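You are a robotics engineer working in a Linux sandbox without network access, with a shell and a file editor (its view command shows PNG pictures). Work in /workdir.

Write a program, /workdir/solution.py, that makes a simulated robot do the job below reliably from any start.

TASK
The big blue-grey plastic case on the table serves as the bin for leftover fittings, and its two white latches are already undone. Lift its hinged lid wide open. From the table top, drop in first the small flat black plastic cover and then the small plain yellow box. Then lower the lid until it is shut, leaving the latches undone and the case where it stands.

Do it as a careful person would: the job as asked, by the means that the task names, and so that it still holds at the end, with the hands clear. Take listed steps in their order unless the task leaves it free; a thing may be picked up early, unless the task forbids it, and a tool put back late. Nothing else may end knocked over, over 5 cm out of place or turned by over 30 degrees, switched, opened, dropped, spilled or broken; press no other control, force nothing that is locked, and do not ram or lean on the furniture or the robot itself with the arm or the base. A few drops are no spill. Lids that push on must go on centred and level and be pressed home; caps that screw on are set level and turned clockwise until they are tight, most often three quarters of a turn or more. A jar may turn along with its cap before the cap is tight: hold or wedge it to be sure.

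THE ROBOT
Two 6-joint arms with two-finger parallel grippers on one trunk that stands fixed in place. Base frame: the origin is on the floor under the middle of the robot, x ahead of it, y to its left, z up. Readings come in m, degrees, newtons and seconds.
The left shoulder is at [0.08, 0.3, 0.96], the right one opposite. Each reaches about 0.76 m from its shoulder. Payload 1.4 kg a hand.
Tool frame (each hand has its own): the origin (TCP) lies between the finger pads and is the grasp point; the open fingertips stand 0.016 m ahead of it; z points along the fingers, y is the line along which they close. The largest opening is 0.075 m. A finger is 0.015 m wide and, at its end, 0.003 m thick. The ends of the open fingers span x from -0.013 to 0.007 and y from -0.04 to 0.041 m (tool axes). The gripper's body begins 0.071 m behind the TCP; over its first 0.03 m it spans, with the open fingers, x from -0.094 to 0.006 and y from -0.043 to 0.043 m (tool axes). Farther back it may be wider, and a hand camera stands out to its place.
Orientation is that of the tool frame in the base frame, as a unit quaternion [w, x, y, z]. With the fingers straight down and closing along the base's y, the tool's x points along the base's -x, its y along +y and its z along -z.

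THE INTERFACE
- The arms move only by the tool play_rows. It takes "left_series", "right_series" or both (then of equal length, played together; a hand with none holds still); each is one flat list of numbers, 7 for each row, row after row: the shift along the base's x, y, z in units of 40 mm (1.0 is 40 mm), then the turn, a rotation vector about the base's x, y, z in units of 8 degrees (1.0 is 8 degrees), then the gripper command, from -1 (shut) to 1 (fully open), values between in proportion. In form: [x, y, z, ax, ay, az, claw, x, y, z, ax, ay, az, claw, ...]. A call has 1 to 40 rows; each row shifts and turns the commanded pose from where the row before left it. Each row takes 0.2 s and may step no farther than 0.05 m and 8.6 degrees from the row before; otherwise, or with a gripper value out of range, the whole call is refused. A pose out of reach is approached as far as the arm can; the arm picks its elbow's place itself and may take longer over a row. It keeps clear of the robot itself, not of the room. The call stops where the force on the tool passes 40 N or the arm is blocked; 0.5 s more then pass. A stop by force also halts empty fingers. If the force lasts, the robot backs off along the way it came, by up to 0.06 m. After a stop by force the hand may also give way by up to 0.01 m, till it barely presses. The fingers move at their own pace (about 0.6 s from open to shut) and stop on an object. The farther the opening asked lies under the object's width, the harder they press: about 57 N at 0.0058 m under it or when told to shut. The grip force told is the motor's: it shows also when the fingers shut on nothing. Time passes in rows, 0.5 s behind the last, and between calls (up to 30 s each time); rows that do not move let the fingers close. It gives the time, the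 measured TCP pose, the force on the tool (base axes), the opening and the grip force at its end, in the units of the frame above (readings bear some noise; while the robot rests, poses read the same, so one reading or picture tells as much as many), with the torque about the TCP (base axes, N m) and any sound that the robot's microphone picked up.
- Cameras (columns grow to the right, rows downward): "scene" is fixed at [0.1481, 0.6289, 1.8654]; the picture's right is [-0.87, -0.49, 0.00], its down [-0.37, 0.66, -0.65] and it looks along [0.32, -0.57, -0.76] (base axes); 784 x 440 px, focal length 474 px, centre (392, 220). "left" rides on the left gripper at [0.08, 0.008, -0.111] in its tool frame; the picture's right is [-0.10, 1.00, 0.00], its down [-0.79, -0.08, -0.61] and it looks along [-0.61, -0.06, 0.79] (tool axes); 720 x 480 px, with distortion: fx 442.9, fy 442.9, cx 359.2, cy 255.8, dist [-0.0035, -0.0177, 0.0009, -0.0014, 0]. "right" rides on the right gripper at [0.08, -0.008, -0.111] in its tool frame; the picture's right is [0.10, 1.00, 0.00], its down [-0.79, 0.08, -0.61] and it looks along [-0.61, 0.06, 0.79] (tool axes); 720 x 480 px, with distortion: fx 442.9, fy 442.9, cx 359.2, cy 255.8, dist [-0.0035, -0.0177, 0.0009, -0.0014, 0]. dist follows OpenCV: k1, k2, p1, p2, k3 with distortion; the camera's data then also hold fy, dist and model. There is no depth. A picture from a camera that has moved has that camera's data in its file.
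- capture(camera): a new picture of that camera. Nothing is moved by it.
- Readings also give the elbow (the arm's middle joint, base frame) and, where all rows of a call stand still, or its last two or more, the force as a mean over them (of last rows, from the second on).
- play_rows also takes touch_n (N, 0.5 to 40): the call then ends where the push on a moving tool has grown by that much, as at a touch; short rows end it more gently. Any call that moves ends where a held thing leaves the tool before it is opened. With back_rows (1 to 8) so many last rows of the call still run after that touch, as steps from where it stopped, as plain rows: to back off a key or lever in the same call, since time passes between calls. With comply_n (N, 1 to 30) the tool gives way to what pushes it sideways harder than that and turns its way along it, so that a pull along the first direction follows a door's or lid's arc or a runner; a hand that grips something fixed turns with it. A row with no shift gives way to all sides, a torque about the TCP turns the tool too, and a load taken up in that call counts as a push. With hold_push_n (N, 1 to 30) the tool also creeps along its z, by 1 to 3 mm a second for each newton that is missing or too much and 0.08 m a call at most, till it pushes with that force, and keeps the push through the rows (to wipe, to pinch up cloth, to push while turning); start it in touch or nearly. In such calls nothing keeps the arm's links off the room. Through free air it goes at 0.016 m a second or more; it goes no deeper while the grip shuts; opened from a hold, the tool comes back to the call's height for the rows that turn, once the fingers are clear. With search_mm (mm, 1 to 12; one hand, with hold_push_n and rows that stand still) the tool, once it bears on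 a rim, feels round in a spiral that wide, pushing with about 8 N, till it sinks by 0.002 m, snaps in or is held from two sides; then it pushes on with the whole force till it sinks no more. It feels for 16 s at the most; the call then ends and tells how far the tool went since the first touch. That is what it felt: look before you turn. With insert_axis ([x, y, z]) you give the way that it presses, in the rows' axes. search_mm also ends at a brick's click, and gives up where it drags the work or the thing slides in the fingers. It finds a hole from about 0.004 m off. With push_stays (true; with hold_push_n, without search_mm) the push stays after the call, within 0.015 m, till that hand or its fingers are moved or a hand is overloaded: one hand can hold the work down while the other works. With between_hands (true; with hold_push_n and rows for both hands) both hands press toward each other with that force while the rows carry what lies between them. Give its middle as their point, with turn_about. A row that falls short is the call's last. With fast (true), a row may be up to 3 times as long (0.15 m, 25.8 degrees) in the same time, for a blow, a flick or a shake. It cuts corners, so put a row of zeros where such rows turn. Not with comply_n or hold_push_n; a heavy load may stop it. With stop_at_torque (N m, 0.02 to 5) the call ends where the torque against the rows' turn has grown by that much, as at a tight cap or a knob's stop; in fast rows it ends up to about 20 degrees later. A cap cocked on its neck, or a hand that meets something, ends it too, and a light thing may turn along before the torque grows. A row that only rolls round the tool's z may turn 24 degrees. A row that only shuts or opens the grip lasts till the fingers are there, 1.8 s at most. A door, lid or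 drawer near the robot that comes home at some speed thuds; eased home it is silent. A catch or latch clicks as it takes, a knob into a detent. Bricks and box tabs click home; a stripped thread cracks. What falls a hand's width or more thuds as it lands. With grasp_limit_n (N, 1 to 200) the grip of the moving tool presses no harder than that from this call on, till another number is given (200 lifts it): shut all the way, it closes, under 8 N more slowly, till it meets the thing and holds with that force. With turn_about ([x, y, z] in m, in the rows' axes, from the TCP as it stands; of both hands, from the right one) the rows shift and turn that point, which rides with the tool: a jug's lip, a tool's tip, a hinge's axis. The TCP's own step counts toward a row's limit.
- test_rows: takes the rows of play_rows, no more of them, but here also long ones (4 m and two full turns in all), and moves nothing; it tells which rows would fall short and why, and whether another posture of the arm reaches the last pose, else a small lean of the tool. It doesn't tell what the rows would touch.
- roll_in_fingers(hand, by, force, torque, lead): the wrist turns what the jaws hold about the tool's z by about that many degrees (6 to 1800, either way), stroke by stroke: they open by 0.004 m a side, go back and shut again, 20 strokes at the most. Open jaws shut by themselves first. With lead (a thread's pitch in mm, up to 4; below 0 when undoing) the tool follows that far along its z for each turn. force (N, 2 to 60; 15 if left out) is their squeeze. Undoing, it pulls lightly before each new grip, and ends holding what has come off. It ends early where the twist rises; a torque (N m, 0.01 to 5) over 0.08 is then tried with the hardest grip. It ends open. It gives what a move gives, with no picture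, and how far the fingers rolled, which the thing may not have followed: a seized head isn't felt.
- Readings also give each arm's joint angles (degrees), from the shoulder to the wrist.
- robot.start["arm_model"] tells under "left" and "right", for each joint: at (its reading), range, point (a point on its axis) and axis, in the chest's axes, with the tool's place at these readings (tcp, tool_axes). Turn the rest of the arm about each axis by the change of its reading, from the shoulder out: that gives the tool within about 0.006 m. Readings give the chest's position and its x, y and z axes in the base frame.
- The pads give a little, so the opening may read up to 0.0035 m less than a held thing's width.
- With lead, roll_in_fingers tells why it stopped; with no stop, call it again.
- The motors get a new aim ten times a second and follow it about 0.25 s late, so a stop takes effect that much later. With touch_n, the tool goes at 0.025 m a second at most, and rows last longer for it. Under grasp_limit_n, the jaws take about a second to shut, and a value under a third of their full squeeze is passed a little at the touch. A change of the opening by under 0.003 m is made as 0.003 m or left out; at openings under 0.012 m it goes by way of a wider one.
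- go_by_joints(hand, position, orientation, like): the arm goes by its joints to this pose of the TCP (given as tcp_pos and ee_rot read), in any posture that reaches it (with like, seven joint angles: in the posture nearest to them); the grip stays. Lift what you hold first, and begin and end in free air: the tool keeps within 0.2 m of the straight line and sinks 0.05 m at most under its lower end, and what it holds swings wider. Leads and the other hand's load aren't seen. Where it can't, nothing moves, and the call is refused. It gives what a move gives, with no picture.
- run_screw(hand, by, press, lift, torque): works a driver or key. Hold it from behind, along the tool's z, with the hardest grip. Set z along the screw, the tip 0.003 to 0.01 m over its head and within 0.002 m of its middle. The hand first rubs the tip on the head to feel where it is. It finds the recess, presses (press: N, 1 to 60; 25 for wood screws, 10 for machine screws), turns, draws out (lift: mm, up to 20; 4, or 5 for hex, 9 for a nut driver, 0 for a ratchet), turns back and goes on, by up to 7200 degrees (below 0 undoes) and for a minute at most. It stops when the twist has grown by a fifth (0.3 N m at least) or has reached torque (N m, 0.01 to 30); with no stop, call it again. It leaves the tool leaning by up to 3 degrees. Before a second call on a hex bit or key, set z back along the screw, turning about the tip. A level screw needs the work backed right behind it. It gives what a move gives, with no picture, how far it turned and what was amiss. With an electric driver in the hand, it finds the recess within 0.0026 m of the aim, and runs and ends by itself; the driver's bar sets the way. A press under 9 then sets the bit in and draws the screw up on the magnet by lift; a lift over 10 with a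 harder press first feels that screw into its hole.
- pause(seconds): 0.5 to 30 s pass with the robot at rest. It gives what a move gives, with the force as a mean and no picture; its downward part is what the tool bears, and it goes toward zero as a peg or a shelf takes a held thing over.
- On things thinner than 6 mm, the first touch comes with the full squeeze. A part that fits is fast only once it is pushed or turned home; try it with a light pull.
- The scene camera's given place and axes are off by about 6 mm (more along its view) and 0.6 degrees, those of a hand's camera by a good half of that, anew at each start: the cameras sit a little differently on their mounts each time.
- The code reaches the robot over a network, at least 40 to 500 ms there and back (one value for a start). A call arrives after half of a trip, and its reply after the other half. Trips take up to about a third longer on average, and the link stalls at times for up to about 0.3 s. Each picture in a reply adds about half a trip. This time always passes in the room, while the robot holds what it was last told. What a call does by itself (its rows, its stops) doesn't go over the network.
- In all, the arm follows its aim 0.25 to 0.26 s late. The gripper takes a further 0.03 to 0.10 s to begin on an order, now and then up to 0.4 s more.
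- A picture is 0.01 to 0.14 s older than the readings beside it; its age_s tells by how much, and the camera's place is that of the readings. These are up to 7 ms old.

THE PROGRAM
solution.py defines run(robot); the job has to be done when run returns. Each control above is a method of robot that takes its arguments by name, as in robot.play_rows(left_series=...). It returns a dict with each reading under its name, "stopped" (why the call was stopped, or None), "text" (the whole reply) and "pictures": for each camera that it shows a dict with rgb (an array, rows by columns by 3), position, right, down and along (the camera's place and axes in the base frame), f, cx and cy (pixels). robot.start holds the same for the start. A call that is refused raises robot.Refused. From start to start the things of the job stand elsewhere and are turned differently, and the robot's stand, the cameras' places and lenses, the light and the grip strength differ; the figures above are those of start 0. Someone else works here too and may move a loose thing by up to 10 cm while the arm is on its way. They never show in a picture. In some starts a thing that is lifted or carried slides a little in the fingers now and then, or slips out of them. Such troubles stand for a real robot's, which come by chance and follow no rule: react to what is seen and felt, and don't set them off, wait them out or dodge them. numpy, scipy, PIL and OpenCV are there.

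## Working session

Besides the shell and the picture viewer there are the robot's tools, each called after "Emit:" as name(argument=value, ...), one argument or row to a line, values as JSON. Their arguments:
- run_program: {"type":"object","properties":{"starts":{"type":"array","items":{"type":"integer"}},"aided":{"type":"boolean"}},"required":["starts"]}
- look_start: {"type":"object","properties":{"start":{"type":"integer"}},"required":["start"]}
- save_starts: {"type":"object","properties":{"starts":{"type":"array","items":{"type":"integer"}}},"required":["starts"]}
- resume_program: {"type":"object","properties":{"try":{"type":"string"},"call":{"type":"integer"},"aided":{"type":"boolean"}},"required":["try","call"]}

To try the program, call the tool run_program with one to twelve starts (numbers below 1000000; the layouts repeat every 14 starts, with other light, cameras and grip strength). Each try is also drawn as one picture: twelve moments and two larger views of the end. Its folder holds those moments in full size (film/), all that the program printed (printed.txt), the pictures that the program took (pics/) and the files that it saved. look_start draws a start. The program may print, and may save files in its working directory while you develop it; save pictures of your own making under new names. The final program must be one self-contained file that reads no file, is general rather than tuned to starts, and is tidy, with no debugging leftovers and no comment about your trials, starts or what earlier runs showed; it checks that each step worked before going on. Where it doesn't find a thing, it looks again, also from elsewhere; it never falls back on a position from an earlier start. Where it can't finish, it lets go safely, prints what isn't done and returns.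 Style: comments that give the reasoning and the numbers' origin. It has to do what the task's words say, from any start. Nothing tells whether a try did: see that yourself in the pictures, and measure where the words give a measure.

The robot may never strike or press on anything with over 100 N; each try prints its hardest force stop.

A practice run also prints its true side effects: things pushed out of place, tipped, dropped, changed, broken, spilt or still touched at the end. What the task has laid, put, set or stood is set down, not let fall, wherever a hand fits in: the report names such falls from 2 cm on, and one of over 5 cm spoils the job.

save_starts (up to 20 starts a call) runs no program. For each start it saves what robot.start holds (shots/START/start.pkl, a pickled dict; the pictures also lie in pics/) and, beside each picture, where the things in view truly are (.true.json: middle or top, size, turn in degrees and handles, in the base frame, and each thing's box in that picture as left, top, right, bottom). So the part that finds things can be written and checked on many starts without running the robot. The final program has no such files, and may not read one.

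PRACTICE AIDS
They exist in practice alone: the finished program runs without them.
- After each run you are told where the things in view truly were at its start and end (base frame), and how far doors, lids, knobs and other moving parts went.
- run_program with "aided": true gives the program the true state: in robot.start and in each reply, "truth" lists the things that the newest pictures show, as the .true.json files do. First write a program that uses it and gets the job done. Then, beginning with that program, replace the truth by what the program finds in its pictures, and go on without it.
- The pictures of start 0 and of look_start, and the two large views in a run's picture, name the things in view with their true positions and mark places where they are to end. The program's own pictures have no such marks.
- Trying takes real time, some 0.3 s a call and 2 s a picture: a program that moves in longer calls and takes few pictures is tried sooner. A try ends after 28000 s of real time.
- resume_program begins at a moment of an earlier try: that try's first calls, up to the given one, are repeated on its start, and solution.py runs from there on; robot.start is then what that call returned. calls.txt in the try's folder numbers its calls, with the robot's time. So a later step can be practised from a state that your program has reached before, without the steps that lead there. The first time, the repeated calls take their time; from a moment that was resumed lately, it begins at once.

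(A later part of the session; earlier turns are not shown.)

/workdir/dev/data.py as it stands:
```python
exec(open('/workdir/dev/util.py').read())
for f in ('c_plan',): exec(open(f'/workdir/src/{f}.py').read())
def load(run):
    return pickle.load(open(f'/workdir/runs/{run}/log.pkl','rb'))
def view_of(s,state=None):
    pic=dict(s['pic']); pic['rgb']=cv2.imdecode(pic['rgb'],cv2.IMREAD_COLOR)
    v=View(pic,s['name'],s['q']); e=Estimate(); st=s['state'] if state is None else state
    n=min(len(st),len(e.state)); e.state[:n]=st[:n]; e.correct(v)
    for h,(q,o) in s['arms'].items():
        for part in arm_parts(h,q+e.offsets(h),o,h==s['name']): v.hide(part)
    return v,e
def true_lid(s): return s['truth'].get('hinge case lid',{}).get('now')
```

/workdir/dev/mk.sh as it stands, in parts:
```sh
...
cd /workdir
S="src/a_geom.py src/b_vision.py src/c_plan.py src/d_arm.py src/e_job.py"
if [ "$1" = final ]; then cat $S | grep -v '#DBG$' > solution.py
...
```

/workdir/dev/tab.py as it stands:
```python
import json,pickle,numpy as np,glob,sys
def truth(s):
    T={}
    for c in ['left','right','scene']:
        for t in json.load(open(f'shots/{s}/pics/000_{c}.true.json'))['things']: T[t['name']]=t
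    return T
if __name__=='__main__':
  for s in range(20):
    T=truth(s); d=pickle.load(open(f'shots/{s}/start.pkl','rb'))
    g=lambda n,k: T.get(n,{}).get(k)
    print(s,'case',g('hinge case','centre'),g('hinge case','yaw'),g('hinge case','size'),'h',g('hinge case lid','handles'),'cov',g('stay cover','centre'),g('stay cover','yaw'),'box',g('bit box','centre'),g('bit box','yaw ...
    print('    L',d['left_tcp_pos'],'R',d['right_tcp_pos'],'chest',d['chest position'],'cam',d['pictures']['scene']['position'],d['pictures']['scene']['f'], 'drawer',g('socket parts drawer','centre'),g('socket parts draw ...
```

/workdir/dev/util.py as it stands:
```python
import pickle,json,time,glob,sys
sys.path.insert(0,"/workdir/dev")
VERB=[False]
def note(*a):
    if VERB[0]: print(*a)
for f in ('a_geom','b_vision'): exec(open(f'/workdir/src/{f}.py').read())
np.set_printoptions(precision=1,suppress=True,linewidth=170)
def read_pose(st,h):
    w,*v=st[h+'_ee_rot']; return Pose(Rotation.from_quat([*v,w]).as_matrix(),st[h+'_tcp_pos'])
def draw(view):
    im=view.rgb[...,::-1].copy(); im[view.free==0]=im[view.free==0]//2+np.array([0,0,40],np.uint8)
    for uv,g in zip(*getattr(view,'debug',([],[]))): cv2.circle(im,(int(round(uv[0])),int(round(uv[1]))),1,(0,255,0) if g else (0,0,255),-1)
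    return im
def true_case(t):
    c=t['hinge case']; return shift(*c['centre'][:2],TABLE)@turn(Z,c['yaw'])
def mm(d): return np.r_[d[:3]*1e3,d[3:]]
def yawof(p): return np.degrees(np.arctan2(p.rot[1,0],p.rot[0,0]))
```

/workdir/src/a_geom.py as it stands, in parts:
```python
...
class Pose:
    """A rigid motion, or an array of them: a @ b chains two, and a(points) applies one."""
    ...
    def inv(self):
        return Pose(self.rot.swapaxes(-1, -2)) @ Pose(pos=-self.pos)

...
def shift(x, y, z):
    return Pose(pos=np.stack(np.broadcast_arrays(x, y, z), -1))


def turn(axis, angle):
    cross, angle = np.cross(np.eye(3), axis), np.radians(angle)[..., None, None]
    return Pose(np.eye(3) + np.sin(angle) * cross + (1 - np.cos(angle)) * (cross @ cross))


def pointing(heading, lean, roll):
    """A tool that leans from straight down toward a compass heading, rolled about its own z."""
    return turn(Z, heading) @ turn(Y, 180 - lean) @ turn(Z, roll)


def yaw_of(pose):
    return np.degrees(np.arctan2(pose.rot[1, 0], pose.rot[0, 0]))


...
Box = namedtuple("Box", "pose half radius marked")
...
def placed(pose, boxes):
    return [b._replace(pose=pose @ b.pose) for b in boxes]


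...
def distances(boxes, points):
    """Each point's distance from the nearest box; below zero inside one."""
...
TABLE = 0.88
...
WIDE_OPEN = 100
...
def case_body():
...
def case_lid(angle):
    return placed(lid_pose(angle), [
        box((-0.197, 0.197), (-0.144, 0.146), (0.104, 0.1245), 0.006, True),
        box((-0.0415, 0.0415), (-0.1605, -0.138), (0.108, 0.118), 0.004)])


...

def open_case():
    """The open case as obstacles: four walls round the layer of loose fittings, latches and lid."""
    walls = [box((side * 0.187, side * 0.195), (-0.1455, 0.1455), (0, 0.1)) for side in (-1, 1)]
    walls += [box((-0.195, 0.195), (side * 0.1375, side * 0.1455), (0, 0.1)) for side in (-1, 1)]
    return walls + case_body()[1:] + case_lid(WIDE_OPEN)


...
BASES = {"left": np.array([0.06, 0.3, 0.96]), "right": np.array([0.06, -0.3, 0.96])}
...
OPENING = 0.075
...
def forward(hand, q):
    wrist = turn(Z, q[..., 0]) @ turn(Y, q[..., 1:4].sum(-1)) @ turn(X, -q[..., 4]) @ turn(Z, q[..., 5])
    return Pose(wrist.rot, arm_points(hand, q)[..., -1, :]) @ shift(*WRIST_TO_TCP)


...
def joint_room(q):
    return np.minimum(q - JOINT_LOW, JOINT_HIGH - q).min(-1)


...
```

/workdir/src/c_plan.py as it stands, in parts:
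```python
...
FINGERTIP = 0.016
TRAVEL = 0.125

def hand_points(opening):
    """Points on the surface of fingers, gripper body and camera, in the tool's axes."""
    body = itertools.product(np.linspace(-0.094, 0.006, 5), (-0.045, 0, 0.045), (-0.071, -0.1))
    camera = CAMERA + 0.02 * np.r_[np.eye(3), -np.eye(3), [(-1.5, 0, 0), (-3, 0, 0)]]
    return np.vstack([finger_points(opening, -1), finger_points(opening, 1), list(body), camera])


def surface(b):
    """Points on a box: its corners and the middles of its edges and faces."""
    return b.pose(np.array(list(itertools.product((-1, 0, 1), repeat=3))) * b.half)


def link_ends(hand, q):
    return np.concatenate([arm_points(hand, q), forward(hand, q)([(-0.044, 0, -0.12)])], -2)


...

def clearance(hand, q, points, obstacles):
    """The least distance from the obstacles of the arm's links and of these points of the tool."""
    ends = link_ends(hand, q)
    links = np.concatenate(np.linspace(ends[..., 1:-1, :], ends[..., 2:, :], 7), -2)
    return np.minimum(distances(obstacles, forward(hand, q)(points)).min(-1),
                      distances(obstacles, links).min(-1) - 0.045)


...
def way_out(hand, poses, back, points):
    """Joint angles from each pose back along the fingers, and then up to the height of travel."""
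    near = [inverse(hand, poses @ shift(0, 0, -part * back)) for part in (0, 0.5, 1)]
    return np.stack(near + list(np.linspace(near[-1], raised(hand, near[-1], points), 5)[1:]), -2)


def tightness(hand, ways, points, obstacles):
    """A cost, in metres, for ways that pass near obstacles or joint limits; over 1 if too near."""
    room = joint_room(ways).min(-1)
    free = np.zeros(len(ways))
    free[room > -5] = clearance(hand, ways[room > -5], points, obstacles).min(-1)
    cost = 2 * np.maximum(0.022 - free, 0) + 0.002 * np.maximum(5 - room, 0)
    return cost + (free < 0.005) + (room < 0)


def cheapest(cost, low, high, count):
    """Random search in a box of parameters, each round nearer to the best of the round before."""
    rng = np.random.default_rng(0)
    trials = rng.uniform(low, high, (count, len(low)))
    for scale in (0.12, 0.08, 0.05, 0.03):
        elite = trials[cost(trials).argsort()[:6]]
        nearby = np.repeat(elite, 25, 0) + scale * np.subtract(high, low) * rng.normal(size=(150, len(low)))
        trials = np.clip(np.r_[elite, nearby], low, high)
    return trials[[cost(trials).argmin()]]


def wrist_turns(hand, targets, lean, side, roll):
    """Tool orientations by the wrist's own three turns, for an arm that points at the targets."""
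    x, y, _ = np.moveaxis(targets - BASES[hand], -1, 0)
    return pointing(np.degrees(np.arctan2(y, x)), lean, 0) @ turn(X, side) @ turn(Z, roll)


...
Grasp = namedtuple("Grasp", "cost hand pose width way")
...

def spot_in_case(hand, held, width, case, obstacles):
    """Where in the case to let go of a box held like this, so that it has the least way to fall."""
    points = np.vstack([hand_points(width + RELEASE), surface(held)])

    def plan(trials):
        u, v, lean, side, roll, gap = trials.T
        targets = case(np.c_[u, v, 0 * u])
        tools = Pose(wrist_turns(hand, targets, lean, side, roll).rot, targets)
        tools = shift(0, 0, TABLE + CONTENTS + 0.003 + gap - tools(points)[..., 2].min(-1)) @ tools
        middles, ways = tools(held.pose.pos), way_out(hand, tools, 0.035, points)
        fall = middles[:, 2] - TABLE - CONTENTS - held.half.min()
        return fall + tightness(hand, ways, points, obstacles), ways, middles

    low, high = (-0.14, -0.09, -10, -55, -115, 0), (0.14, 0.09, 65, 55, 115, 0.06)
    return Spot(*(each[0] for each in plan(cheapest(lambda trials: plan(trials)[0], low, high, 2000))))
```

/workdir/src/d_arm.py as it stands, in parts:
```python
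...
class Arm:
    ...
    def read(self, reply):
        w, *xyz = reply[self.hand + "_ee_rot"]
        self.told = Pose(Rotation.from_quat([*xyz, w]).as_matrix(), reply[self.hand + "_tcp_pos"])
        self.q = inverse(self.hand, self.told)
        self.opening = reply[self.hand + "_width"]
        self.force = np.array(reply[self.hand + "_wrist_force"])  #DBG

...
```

View /workdir/dev/z.png

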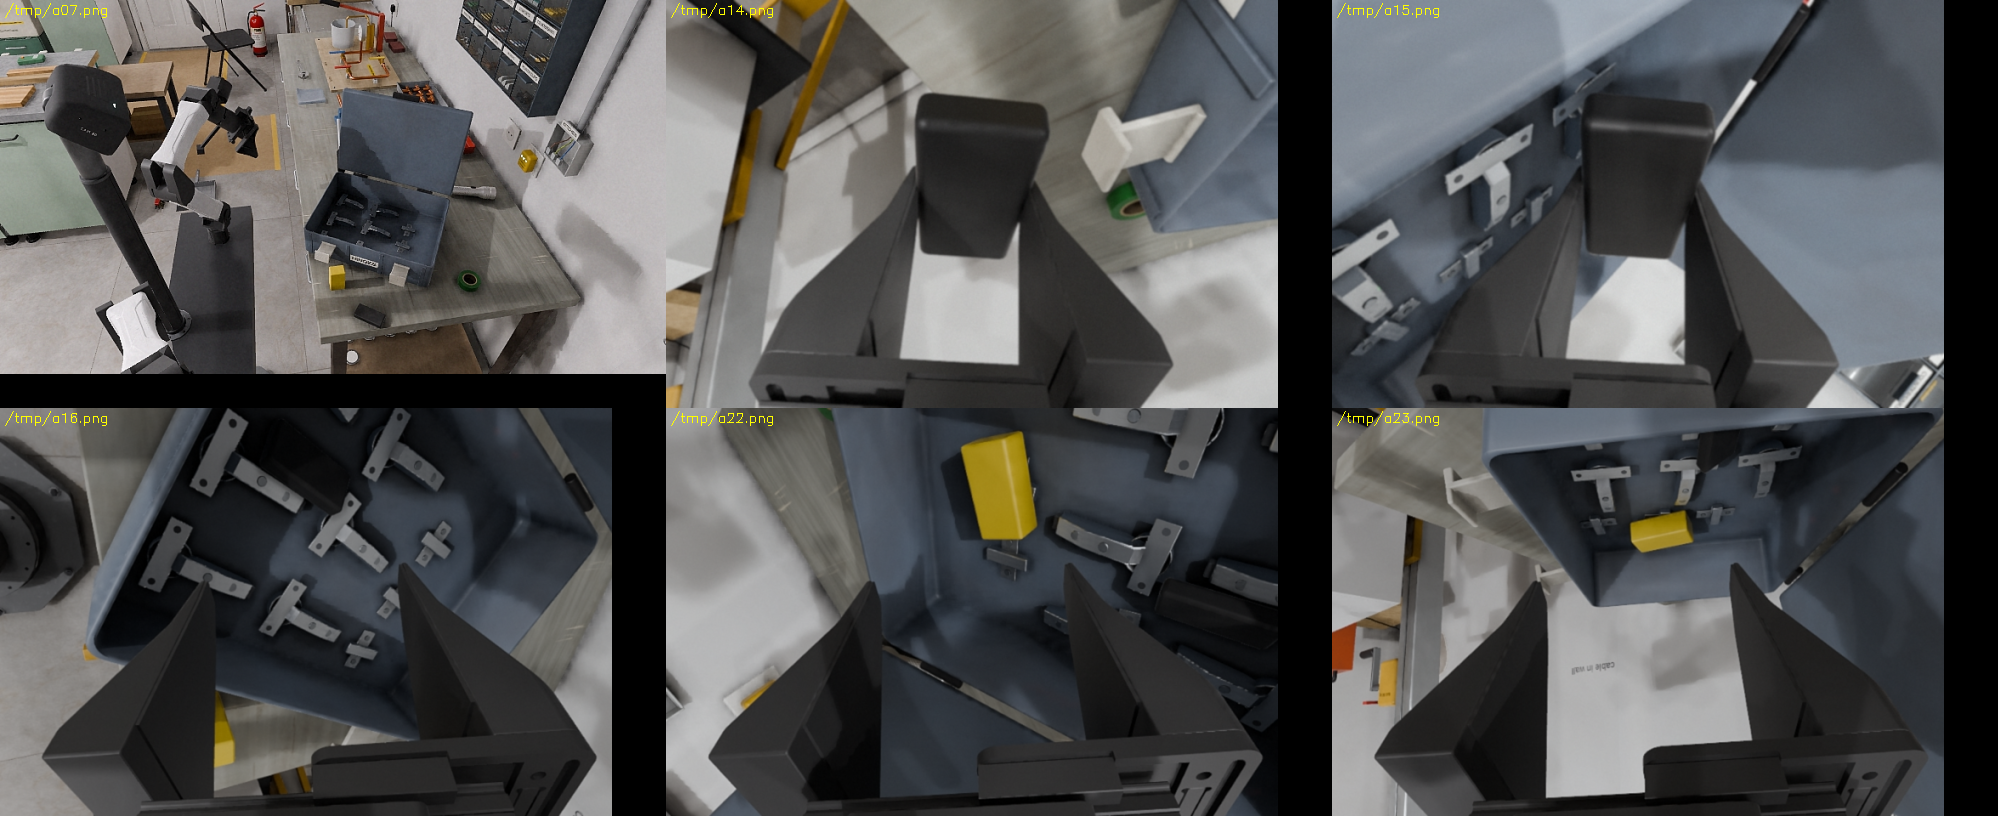

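```bash
cd /workdir; cat dev/t_plan3.py; python3 - <<'EOF'
exec(open('/workdir/dev/data.py').read())
for s in range(14):
    T={}
    for f in glob.glob(f'shots/{s}/pics/*.true.json'):
        for t in json.load(open(f))['things']: T[t['name']]=t
    c=true_case(T); o=[]
    for n in ('stay cover','bit box','insulating tape'):
        if n in T: p=c.inv()@shift(*T[n]['centre'])@turn(Z,T[n]['yaw']); o+=[p.pos[:2]*1e3,round(yaw_of(p))]
    print(s,c.pos[:2]*1e3,*o)
EOF
```

```text
exec(open('/workdir/dev/util.py').read()); exec(open('/workdir/src/c_plan.py').read())
from tab import truth
T=truth(5); C=true_case(T); obs=placed(C,open_case())
B={n:Box(shift(*T[n]['centre'])@turn(Z,T[n]['yaw']),np.array(T[n]['size'])/2,0,True) for n in('stay cover','bit box')}
thing=B['stay cover']; obs+=[B['bit box']]; hand='right'
rng=np.random.default_rng(0)
for yaw in (0,180):
 for slack in (.026,.016):
  for tw in (0,12,24,35):
   for sd in (6,12):
    points=hand_points(.04/np.cos(np.radians(tw))+slack)
    tilt,side,twist,along,back=rng.uniform([-65,-sd,-tw,-.028,.03],[65,sd,tw,.028,.09],(2500,5)).T
    poses=thing.pose@turn(Z,yaw)@shift(along,0,0)@turn(Z,twist)@turn(X,side)@pointing(0,tilt,0)@shift(*-PINCH)
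    tips=poses(points)[...,2].min(-1)-TABLE; poses=shift(0,0,np.maximum(.002-tips,0))@poses
    ways=way_out(hand,poses,back,points); ok=(joint_room(ways).min(-1)>0)&(poses(points[points[:,2]<-.03])[...,2].min(-1)>TABLE+.012)
    if not ok.any(): print(yaw,slack,tw,sd,'unreach'); continue
    fr=np.full(len(ok),-1.); fr[ok]=clearance(hand,ways[ok],points,obs).min(-1); i=fr.argmax()
    print(yaw,slack,tw,sd,ok.sum(),round(fr[i]*1e3,1),np.r_[tilt[i],side[i],twist[i],along[i]*1e3,back[i]*1e3],ways[i,0].round())
0 [570. 110.] [ -12.1 -351.1] -155 [ -53.6 -227.2] -150 [300.5 -80.5] -60
1 [570. 160.] [ -30.1 -341.9] 102 [ -53.6 -227.2] -150
2 [570. 160.] [ -12.7 -326. ] 42 [ -53.6 -227.2] -150
3 [620. 160.] [  19.5 -331.7] -169 [ -53.6 -227.2] -150
4 [570. 110.] [  -2.8 -327.2] -135 [ -53.6 -227.2] -150 [300.5 -80.5] -60
5 [570. 110.] [ 121.8 -244.9] 0 [ -53.6 -227.2] -150 [300.5 -80.5] -60
6 [570. 160.] [  68.5 -282.6] 16 [ -53.6 -227.2] -150
7 [570. 160.] [  82.5 -276.9] 146 [ -53.6 -227.2] -150
8 [570. 160.] [  41.2 -305.3] 45 [ -53.6 -227.2] -150
9 [570. 160.] [  74.4 -276.9] -132 [ -53.6 -227.2] -150
10 [570. 210.] [  63.9 -288.7] 174 [ -53.6 -227.2] -150
11 [570. 160.] [ -12.2 -326.9] 43 [ -53.6 -227.2] -150
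12 [570. 160.] [  26. -321.] 13 [ -53.6 -227.2] -150
13 [570. 110.] [   4.3 -333.5] -114 [ -53.6 -227.2] -150 [300.5 -80.5] -60
```

```bash
cd /workdir; python3 - <<'EOF'
p='src/c_plan.py'; s=open(p).read()
a=s.index('def tightness'); b=s.index('def cheapest')
s=s[:a]+'''def tightness(hand, ways, points, obstacles):
    """A cost, in metres, for ways that pass near obstacles or joint limits; over 1 if too near."""
    room = joint_room(ways).min(-1)
    points = np.broadcast_to(points, (len(ways), *points.shape[-2:]))
    free, near = np.zeros(len(ways)), room > -5
    free[near] = clearance(hand, ways[near], points[near, None], obstacles).min(-1)
    cost = 2 * np.maximum(0.022 - free, 0) + 0.002 * np.maximum(5 - room, 0)
    return cost + (free < 0.005) + (room < 0)


'''+s[b:]
a=s.index('Grasp = '); b=s.index('def spot_in_case')
s=s[:a]+'''Grasp = namedtuple("Grasp", "cost hand pose opening width held way")
Spot = namedtuple("Spot", "cost way middle")
PINCH = np.array([-0.003, 0, 0.008])
SLACK = 0.026
RELEASE = 0.016


def pinch(hand, thing, yaw, skew, obstacles):
    """This hand's best grasp across one pair of sides of a box on the table, or None."""
    length, width, height = 2 * abs(turn(Z, yaw)(thing.half))
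    if width + SLACK > OPENING:
        return None
    opening = min(width + SLACK + 0.0005 * skew, OPENING)
    points = hand_points(opening)

    def plan(trials):
        tilt, side, twist, along = trials.T
        middle = thing.pose @ turn(Z, yaw) @ shift(along, 0, max(height / 2 - 0.028, 0))
        squared = middle @ turn(Z, twist) @ middle.inv() @ thing.pose
        poses = middle @ turn(Z, twist) @ turn(X, side) @ pointing(0, tilt, 0) @ shift(*-PINCH)
        poses = shift(0, 0, np.maximum(TABLE + 0.002 - poses(points)[..., 2].min(-1), 0)) @ poses
        held = poses.inv() @ squared
        load = surface(thing._replace(pose=held))
        back = np.minimum(FINGERTIP + 0.015 - load[..., 2].min(-1), 0.06)
        loaded = np.concatenate([np.broadcast_to(points, (len(load), *points.shape)), load], 1)
        ways = way_out(hand, poses, back, loaded)
        cost = tightness(hand, ways, loaded, obstacles) + abs(trials) @ (0.0002, 0.003, 0.001, 0.6)
        cost += poses(points[points[:, 2] < -0.03])[..., 2].min(-1) < TABLE + 0.012
        cost += abs(along) + width / 2 * abs(np.tan(np.radians(twist))) > length / 2 - 0.012
        return cost, poses, held, ways

    limits = np.array([65, 10, skew, max(length / 2 - 0.016, 0)])
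    cost, pose, held, way = (each[0] for each in plan(cheapest(lambda trials: plan(trials)[0], -limits, limits, 600)))
    return Grasp(cost, hand, pose, opening, width, thing._replace(pose=held), way) if cost < 1 else None


def grasps(hand, thing, obstacles):
    found = []
    for yaw in (0, 90, 180, 270):
        square = pinch(hand, thing, yaw, 6, obstacles)
        found += [square] if square and square.cost < 0.03 else [square, pinch(hand, thing, yaw, 32, obstacles)]
    return [grasp for grasp in found if grasp]


'''+s[b:]
open(p,'w').write(s)
EOF
cat > dev/t_plan4.py <<'EOF'
exec(open('/workdir/dev/data.py').read())
from tab import truth
def boxes(s):
    T=truth(s); return true_case(T),{n:Box(shift(*T[n]['centre'])@turn(Z,T[n]['yaw']),np.array(T[n]['size'])/2,0,True) for n in('stay cover','bit box')}
def report(C,thing,others,allp=False):
    obs=placed(C,open_case()); t0=time.time(); P=[]
    for hand in BASES:
        for g in grasps(hand,thing,obs+others):
            sp=spot_in_case(hand,g.held,g.width,C,obs); P.append((g.cost+sp.cost,g,sp))
    P.sort(key=lambda p:p[0])
    for c,g,sp in P[:4 if allp else 1]:
        rel=thing.pose.inv()@g.pose; pts=np.r_[hand_points(g.opening),surface(g.held)]
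        tw=(yaw_of((g.pose@g.held.pose))-yaw_of(thing.pose)+180)%360-180
        print('   ',g.hand,'cost',round(g.cost*1e3),round(sp.cost*1e3),'w',round(g.width*1e3),'twist',round(tw),'lean',round(np.degrees(np.arccos(-g.pose.rot[2,2]))),'at',rel.pos*1e3,'free',round(clearance(g.hand,g.way,pts,obs+others).min()*1e3),'drop at',C.inv()(sp.middle)*1e3,len(P),round(time.time()-t0,1),'s')
    if not P: print('    NONE')
if __name__=='__main__':
  for s in range(14):
    C,B=boxes(s); print(s); report(C,B['stay cover'],[B['bit box']],s==5)
    if s in(0,1,3,10): report(C,B['bit box'],[])
EOF
python3 dev/t_plan4.py
```

```text
0
    left cost 10 3 w 40 twist 0 lean 47 at [ 8.7 -0.  10. ] free 61 drop at [70.2  6.7 36.4] 4 2.1 s
    right cost 8 10 w 42 twist 2 lean 30 at [-0.   1.4 19.4] free 23 drop at [57.1 28.7 50.5] 8 4.3 s
1
    right cost 2 30 w 40 twist 0 lean 7 at [-4.4  0.  10.8] free 28 drop at [-116.7   59.2   61. ] 6 3.1 s
    right cost 4 26 w 42 twist 0 lean 20 at [-0.   5.5 17.5] free 22 drop at [-134.4   62.6   66.2] 8 4.5 s
2
    left cost 6 7 w 40 twist 0 lean 25 at [-0.8 -0.  12.3] free 45 drop at [ 31.9 -57.2  39.6] 3 1.7 s
3
    left cost 9 3 w 40 twist 0 lean 39 at [ 7.8  0.  11. ] free 38 drop at [ 35.4 -35.2  36.2] 3 1.1 s
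    right cost 12 37 w 42 twist 6 lean 25 at [-0.1  0.7 19.5] free 24 drop at [-101.5   14.6   71.4] 6 3.1 s
4
    right cost 0 22 w 40 twist 0 lean 1 at [ 3.4  0.  10.1] free 29 drop at [-21.3  28.1  54.6] 5 2.8 s
5
    NONE
6
    left cost 9 3 w 40 twist -1 lean 39 at [-7.4  0.1 10.8] free 22 drop at [53.  36.1 36. ] 4 1.9 s
7
    right cost 10 29 w 40 twist 0 lean 3 at [ 3.4  0.4 12.1] free 23 drop at [-116.4   59.8   60.4] 4 2.0 s
8
    left cost 18 3 w 40 twist -2 lean 37 at [-2.4  0.3 13.2] free 50 drop at [-19.1 -60.8  36.2] 3 1.6 s
9
    right cost 5 21 w 40 twist 0 lean 24 at [ 6.5 -0.  11.5] free 23 drop at [-111.8   25.5   54.1] 5 2.6 s
10
    left cost 15 3 w 40 twist 6 lean 41 at [ 7.5  0.8 10.8] free 22 drop at [42.4 24.  36.2] 3 1.4 s
    right cost 5 34 w 42 twist 0 lean 22 at [ 0.   5.8 17.3] free 22 drop at [-11.7 -32.9  69.2] 5 3.4 s
11
    left cost 9 3 w 40 twist 0 lean 43 at [-7.9  0.  10.5] free 42 drop at [ 74.6 -53.2  36.1] 3 1.6 s
12
    left cost 7 3 w 40 twist 0 lean 33 at [-7.4  0.  11.2] free 34 drop at [ 30.7 -54.1  36.2] 4 2.0 s
13
    right cost 3 20 w 40 twist 0 lean 12 at [ 4.5  0.  11.1] free 27 drop at [-30.1  27.3  53.5] 4 1.6 s
```

```bash
cd /workdir; cat > dev/t_plan5.py <<'EOF'
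__name__='x'; exec(open('/workdir/dev/t_plan4.py').read())
C,B=boxes(5); thing=B['stay cover']; obs=placed(C,open_case())+[B['bit box']]; rng=np.random.default_rng(0)
for hand in ('right','left'):
 for yaw in (0,180):
  for skew,opening in ((0,.06),(12,.066),(24,.075),(32,.075),(40,.075)):
    points=hand_points(opening)
    def plan(trials):
        tilt, side, twist, along, back = trials.T
        middle = thing.pose @ turn(Z, yaw) @ shift(along, 0, 0)
        squared = middle @ turn(Z, twist) @ middle.inv() @ thing.pose
        poses = middle @ turn(Z, twist) @ turn(X, side) @ pointing(0, tilt, 0) @ shift(*-PINCH)
        poses = shift(0, 0, np.maximum(TABLE + 0.002 - poses(points)[..., 2].min(-1), 0)) @ poses
        held = poses.inv() @ squared; load = surface(thing._replace(pose=held))
        loaded = np.concatenate([np.broadcast_to(points, (len(load), *points.shape)), load], 1)
        ways = way_out(hand, poses, back, loaded); room=joint_room(ways).min(-1)
        cost=-clearance(hand,ways,loaded[:,None],obs).min(-1)+.003*np.maximum(2-room,0)
        cost += poses(points[points[:, 2] < -0.03])[..., 2].min(-1) < TABLE + 0.012
        cost += abs(along) + .02 * abs(np.tan(np.radians(twist))) > .04 - 0.012
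        return cost,ways,room
    L=np.array([65,10,skew,.026]); t=cheapest(lambda t:plan(t)[0],np.r_[-L,.02],np.r_[L,.12],2500); c,w,r=plan(t)
    print(hand,yaw,skew,round(-c[0]*1e3,1),t[0]*[1,1,1,1e3,1e3],w[0,0].round(),r.round())
EOF
python3 dev/t_plan5.py
```

```text
right 0 0 3.2 [ 31.8  10.    0.  -20.4  46.7] [ 20.  31.  71.  49. -18.  48.] [43.]
right 0 12 3.7 [42.7 10.  12.  23.4 51.7] [ 17.  30.  78.  31. -16.  32.] [56.]
right 0 24 8.2 [ 51.3  -9.3  24.  -18.3  59. ] [ 26.  25.  90.  20. -30.  15.] [51.]
right 0 32 8.7 [ 51.2   6.   27.5 -16.1  67.8] [ 20.  21.  98.  12. -14.  19.] [52.]
right 0 40 13.6 [50.5 -3.9 40.  -9.8 65.8] [ 19.  22.  96.  12. -10.   3.] [54.]
right 180 0 -29.7 [-24.3   6.    0.   26.   70.1] [  30.   39.   64.   69.  -24. -123.] [-9.]
right 180 12 2.9 [-26.2  -4.4 -11.6  19.2 115.8] [  29.   37.   68.   62.  -23. -111.] [3.]
right 180 24 3.0 [-26.1  -7.7 -11.7  19.7 113.3] [  29.   35.   72.   57.  -22. -111.] [3.]
right 180 32 1.2 [-32.3 -10.  -18.2   7.6  96.4] [  30.   38.   70.   56.  -30. -103.] [11.]
right 180 40 -0.2 [ -0.1 -10.  -21.3   7.7  42.6] [  19.   43.   50.   78.    3. -109.] [5.]
left 0 0 -2.1 [ 48.8  -7.4   0.  -10.   88.6] [-44.  62.  26.  43.   6. -15.] [4.]
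left 0 12 4.5 [ 51.9  -9.4  12.  -23.6  37.4] [-47.  55.  41.  33.  17. -25.] [19.]
left 0 24 9.1 [ 52.2  -9.5  24.  -18.3  53.5] [-49.  61.  28.  43.  27. -35.] [6.]
left 0 32 5.5 [ 51.9  -7.6  13.1 -23.2  94.3] [-47.  56.  39.  35.  19. -25.] [17.]
left 0 40 8.3 [ 52.1 -10.   21.7 -18.3 103.7] [-48.  59.  32.  41.  25. -33.] [10.]
left 180 0 -150.5 [-29.    9.8   0.   14.3  80.3] [-44.  61.  29.  60.  -1. 163.] [-49.]
left 180 12 -111.6 [-30.6  10.   12.    5.8  71. ] [-47.  65.  21.  62.   7. 150.] [-36.]
left 180 24 -73.6 [-34.5   6.3  24.   -7.1  73.6] [-50.  77.   0.  73.  19. 139.] [-25.]
left 180 32 -48.3 [-35.7   9.7  30.4  12.7  80.1] [-52.  73.   8.  69.  22. 131.] [-17.]
left 180 40 -54.6 [-35.7  10.   34.2 -13.   84.4] [-51.  77.   0.  73.  24. 128.] [-22.]
```

```bash
cd /workdir; echo '{}' > dev/force.json; python3 - <<'EOF'
p='src/c_plan.py'; s=open(p).read()
a=s.index('Grasp = '); b=s.index('def spot_in_case')
s=s[:a]+'''Grasp = namedtuple("Grasp", "cost hand pose opening width held way")
Spot = namedtuple("Spot", "cost way middle")
PINCH = np.array([-0.003, 0, 0.008])
SLACK = 0.026
RELEASE = 0.016


def scrapes_table(poses, points):
    """Whether any part of the hand but its fingertips comes near the table."""
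    return poses(points[points[:, 2] < -0.03])[..., 2].min(-1) < TABLE + 0.012


def pinch(hand, thing, yaw, obstacles):
    """This hand's best grasp across one pair of sides of a box on the table."""
    length, width, height = 2 * abs(turn(Z, yaw)(thing.half))
    points = hand_points(width + SLACK)

    def plan(trials):
        tilt, side, twist, along = trials.T
        poses = (thing.pose @ turn(Z, yaw) @ shift(along, 0, max(height / 2 - 0.028, 0))
                 @ turn(Z, twist) @ turn(X, side) @ pointing(0, tilt, 0) @ shift(*-PINCH))
        poses = shift(0, 0, np.maximum(TABLE + 0.002 - poses(points)[..., 2].min(-1), 0)) @ poses
        held = poses.inv() @ thing.pose
        load = surface(thing._replace(pose=held))
        back = np.minimum(FINGERTIP + 0.015 - load[..., 2].min(-1), 0.06)
        loaded = np.concatenate([np.broadcast_to(points, (len(load), *points.shape)), load], 1)
        ways = way_out(hand, poses, back, loaded)
        cost = tightness(hand, ways, loaded, obstacles) + scrapes_table(poses, points)
        return cost + abs(trials) @ (0.0003, 0.003, 0.001, 0.6), poses, held, ways

    limits = np.array([60, 8, 12, max(length / 2 - 0.016, 0)])
    cost, pose, held, way = best_plan(plan, -limits, limits, 600)
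    return Grasp(cost, hand, pose, width + SLACK, width, thing._replace(pose=held), way)


def grasps(hand, thing, obstacles):
    """All the ways in which this hand can pinch a box on the table."""
    found = [pinch(hand, thing, yaw, obstacles) for yaw in (0, 90, 180, 270)
             if 2 * abs(turn(Z, yaw)(thing.half))[1] + SLACK <= OPENING]
    return [grasp for grasp in found if grasp.cost < 1]


def touch(hand, thing, obstacles):
    """This hand's best way to set its shut fingertips on the middle of a box's top."""
    top, points = thing.pose(thing.half * Z), hand_points(0)

    def plan(trials):
        poses = Pose(wrist_turns(hand, top, *trials.T).rot, top) @ shift(0, 0, -FINGERTIP)
        ways = way_out(hand, poses, 0.06, points)
        cost = tightness(hand, ways, points, obstacles) + scrapes_table(poses, points)
        return cost + abs(trials) @ (0.0003, 0.0006, 0.0001), poses, ways

    cost, pose, way = best_plan(plan, (-10, -40, -90), (55, 40, 90), 600)
    return Grasp(cost, hand, pose, 0, 0, None, way)


'''+s[b:]
s=s.replace('''    return Spot(*(each[0] for each in plan(cheapest(lambda trials: plan(trials)[0], low, high, 2000))))''','''    return Spot(*best_plan(plan, low, high, 2000))''')
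a=s.index('def cheapest'); b=s.index('def wrist_turns')
s=s[:a]+'''def best_plan(plan, low, high, count):
    """Random search in a box of parameters, each round nearer to the best of the round before.

    `plan` gives arrays with one entry for each set of parameters; the first holds the costs."""
    rng = np.random.default_rng(0)
    trials = rng.uniform(low, high, (count, len(low)))
    for scale in (0.12, 0.08, 0.05, 0.03):
        elite = trials[plan(trials)[0].argsort()[:6]]
        nearby = np.repeat(elite, 25, 0) + scale * np.subtract(high, low) * rng.normal(size=(150, len(low)))
        trials = np.clip(np.r_[elite, nearby], low, high)
    results = plan(trials)
    return [each[results[0].argmin()] for each in results]


'''+s[b:]
s=s.replace('''def clearance(''','''def arm_boxes(hand, q):
    """The arm as an obstacle to the other one; the robot keeps their axes about 0.15 m apart."""
    ends = np.r_[link_ends(hand, q), [forward(hand, q).pos]]
    return [Box(Pose(Rotation.align_vectors([b - a], [Z])[0].as_matrix(), (a + b) / 2),
                0.1 + np.linalg.norm(b - a) / 2 * Z, 0, False) for a, b in zip(ends, ends[1:])]


def clearance(''',1)
s=s.replace('TRAVEL = 0.125','TRAVEL = 0.13')
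open(p,'w').write(s)
p='src/a_geom.py'; s=open(p).read()
s=s.replace('def open_case():','def open_case(angle):').replace('case_body()[1:] + case_lid(WIDE_OPEN)','case_body()[1:] + case_lid(angle)')
open(p,'w').write(s)
EOF
sed -i 's/open_case()/open_case(98)/' dev/t_plan4.py
cat > dev/t_plan6.py <<'EOF'
__name__='x'; exec(open('/workdir/dev/t_plan4.py').read())
C,B=boxes(5); thing=B['stay cover']; obs=placed(C,open_case(98))+[B['bit box']]
for hand in BASES:
    g=touch(hand,thing,obs); print(hand,g.cost,g.way[0],np.degrees(np.arccos(-g.pose.rot[2,2])),clearance(hand,g.way,hand_points(0),obs).min())
around=turn(Z,np.arange(0,360,15))(X)
d=around[distances(obs,thing.pose.pos+.07*Z+.03*around).argmax()]; print(C.rot.T@d)
for k in (.01,.02,.03,.04):
    print(k); report(C,thing._replace(pose=shift(*d*k)@thing.pose),[B['bit box']],True)
for s in range(14):
    C,B=boxes(s); print(s,end=''); report(C,B['stay cover'],[B['bit box']])
EOF
python3 dev/t_plan6.py
```

```text
left 0.03394704174761244 [-53.1  65.7  27.3  41.5  24.7  82.7] 50.43525317377997 0.02320460276055826
right 0.007798553847283169 [13.8 47.8 38.9 74.1  1.1 15.3] 19.266178559234167 0.022231180605639056
[-0. -1.  0.]
0.01
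    right cost 60 18 w 40 twist 0 lean 13 at [-4.1 -1.1 15.8] free 6 drop at [-67.3  48.8  51.4] 1 0.9 s
0.02
    right cost 39 21 w 40 twist 0 lean 12 at [-4.3 -0.7 14.1] free 12 drop at [-16.5  47.2  53.7] 3 1.4 s
    left cost 71 3 w 40 twist 0 lean 51 at [-32.   -1.4  11.3] free 11 drop at [106.5  22.8  36.2] 3 1.4 s
    right cost 74 21 w 40 twist 0 lean 16 at [-21.8  -0.3  12.4] free 6 drop at [35.9 47.3 54. ] 3 1.4 s
0.03
    right cost 18 21 w 40 twist 0 lean 10 at [-5.3 -0.6 13.9] free 22 drop at [-49.4  71.9  53.8] 3 1.3 s
    left cost 56 3 w 40 twist 0 lean 51 at [-25.9  -0.4  12.2] free 16 drop at [78.1 25.7 36.2] 3 1.3 s
    right cost 58 20 w 40 twist 0 lean 19 at [-23.8  -0.   12.1] free 13 drop at [-15.2  47.6  53.3] 3 1.3 s
0.04
    right cost 5 22 w 40 twist 0 lean 12 at [-4.2 -0.1 11.1] free 25 drop at [-33.9  51.3  54.6] 3 1.4 s
    left cost 55 3 w 40 twist 0 lean 52 at [-25.5  -0.4  14.2] free 22 drop at [72.9  6.6 36.3] 3 1.4 s
    right cost 52 20 w 40 twist 0 lean 24 at [-17.8   0.1  12.3] free 16 drop at [-21.7  62.1  53.2] 3 1.4 s
0    left cost 15 3 w 40 twist 0 lean 45 at [ 8.9 -0.  10.3] free 62 drop at [ 50.2 -12.   36.2] 3 1.6 s
1    right cost 2 30 w 40 twist 0 lean 4 at [-3.5 -0.  10.5] free 24 drop at [-117.2   58.9   61.3] 4 1.8 s
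2    left cost 8 7 w 40 twist 0 lean 23 at [ 0.1  0.  12.3] free 45 drop at [ 13.2 -54.2  39.9] 3 1.6 s
3    left cost 12 3 w 40 twist 0 lean 38 at [ 7.3  0.1 10.9] free 41 drop at [ 18.2 -31.1  36.1] 3 1.1 s
4    right cost 1 20 w 40 twist 0 lean 0 at [ 1.5 -0.  10. ] free 31 drop at [-88.9  40.4  53.3] 3 1.4 s
5    left cost 82 3 w 40 twist 0 lean 50 at [-31.9  -1.6  10.9] free 5 drop at [69.3 -3.  36.3] 1 0.9 s
6    left cost 13 3 w 40 twist 0 lean 41 at [-8.4 -0.  10.7] free 23 drop at [ 68.4 -44.6  36.1] 2 1.1 s
7    right cost 10 29 w 40 twist 0 lean 3 at [ 3.4  0.4 12. ] free 24 drop at [-116.4   59.7   60.4] 3 1.3 s
8    left cost 22 3 w 40 twist 0 lean 47 at [-8.   0.9 10.3] free 49 drop at [ 68.5 -51.5  36.2] 3 1.6 s
9    left cost 33 3 w 40 twist 0 lean 49 at [17.7 -1.7  9.8] free 44 drop at [41.1 -1.4 36.3] 3 1.5 s
10    left cost 17 3 w 40 twist 0 lean 29 at [ 5.7  0.9 11.5] free 22 drop at [ 15.7 -18.2  36.3] 3 1.4 s
11    left cost 9 4 w 40 twist 0 lean 24 at [-2.   0.  12.4] free 48 drop at [-25.8  37.6  36.9] 3 1.6 s
12    left cost 11 3 w 40 twist 0 lean 32 at [-6.7  0.  11.5] free 36 drop at [-7.1 -5.1 36.2] 3 1.4 s
13    right cost 4 20 w 40 twist 0 lean 7 at [ 3.8 -0.1 10.7] free 22 drop at [-87.7  40.7  52.5] 1 0.6 s
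```

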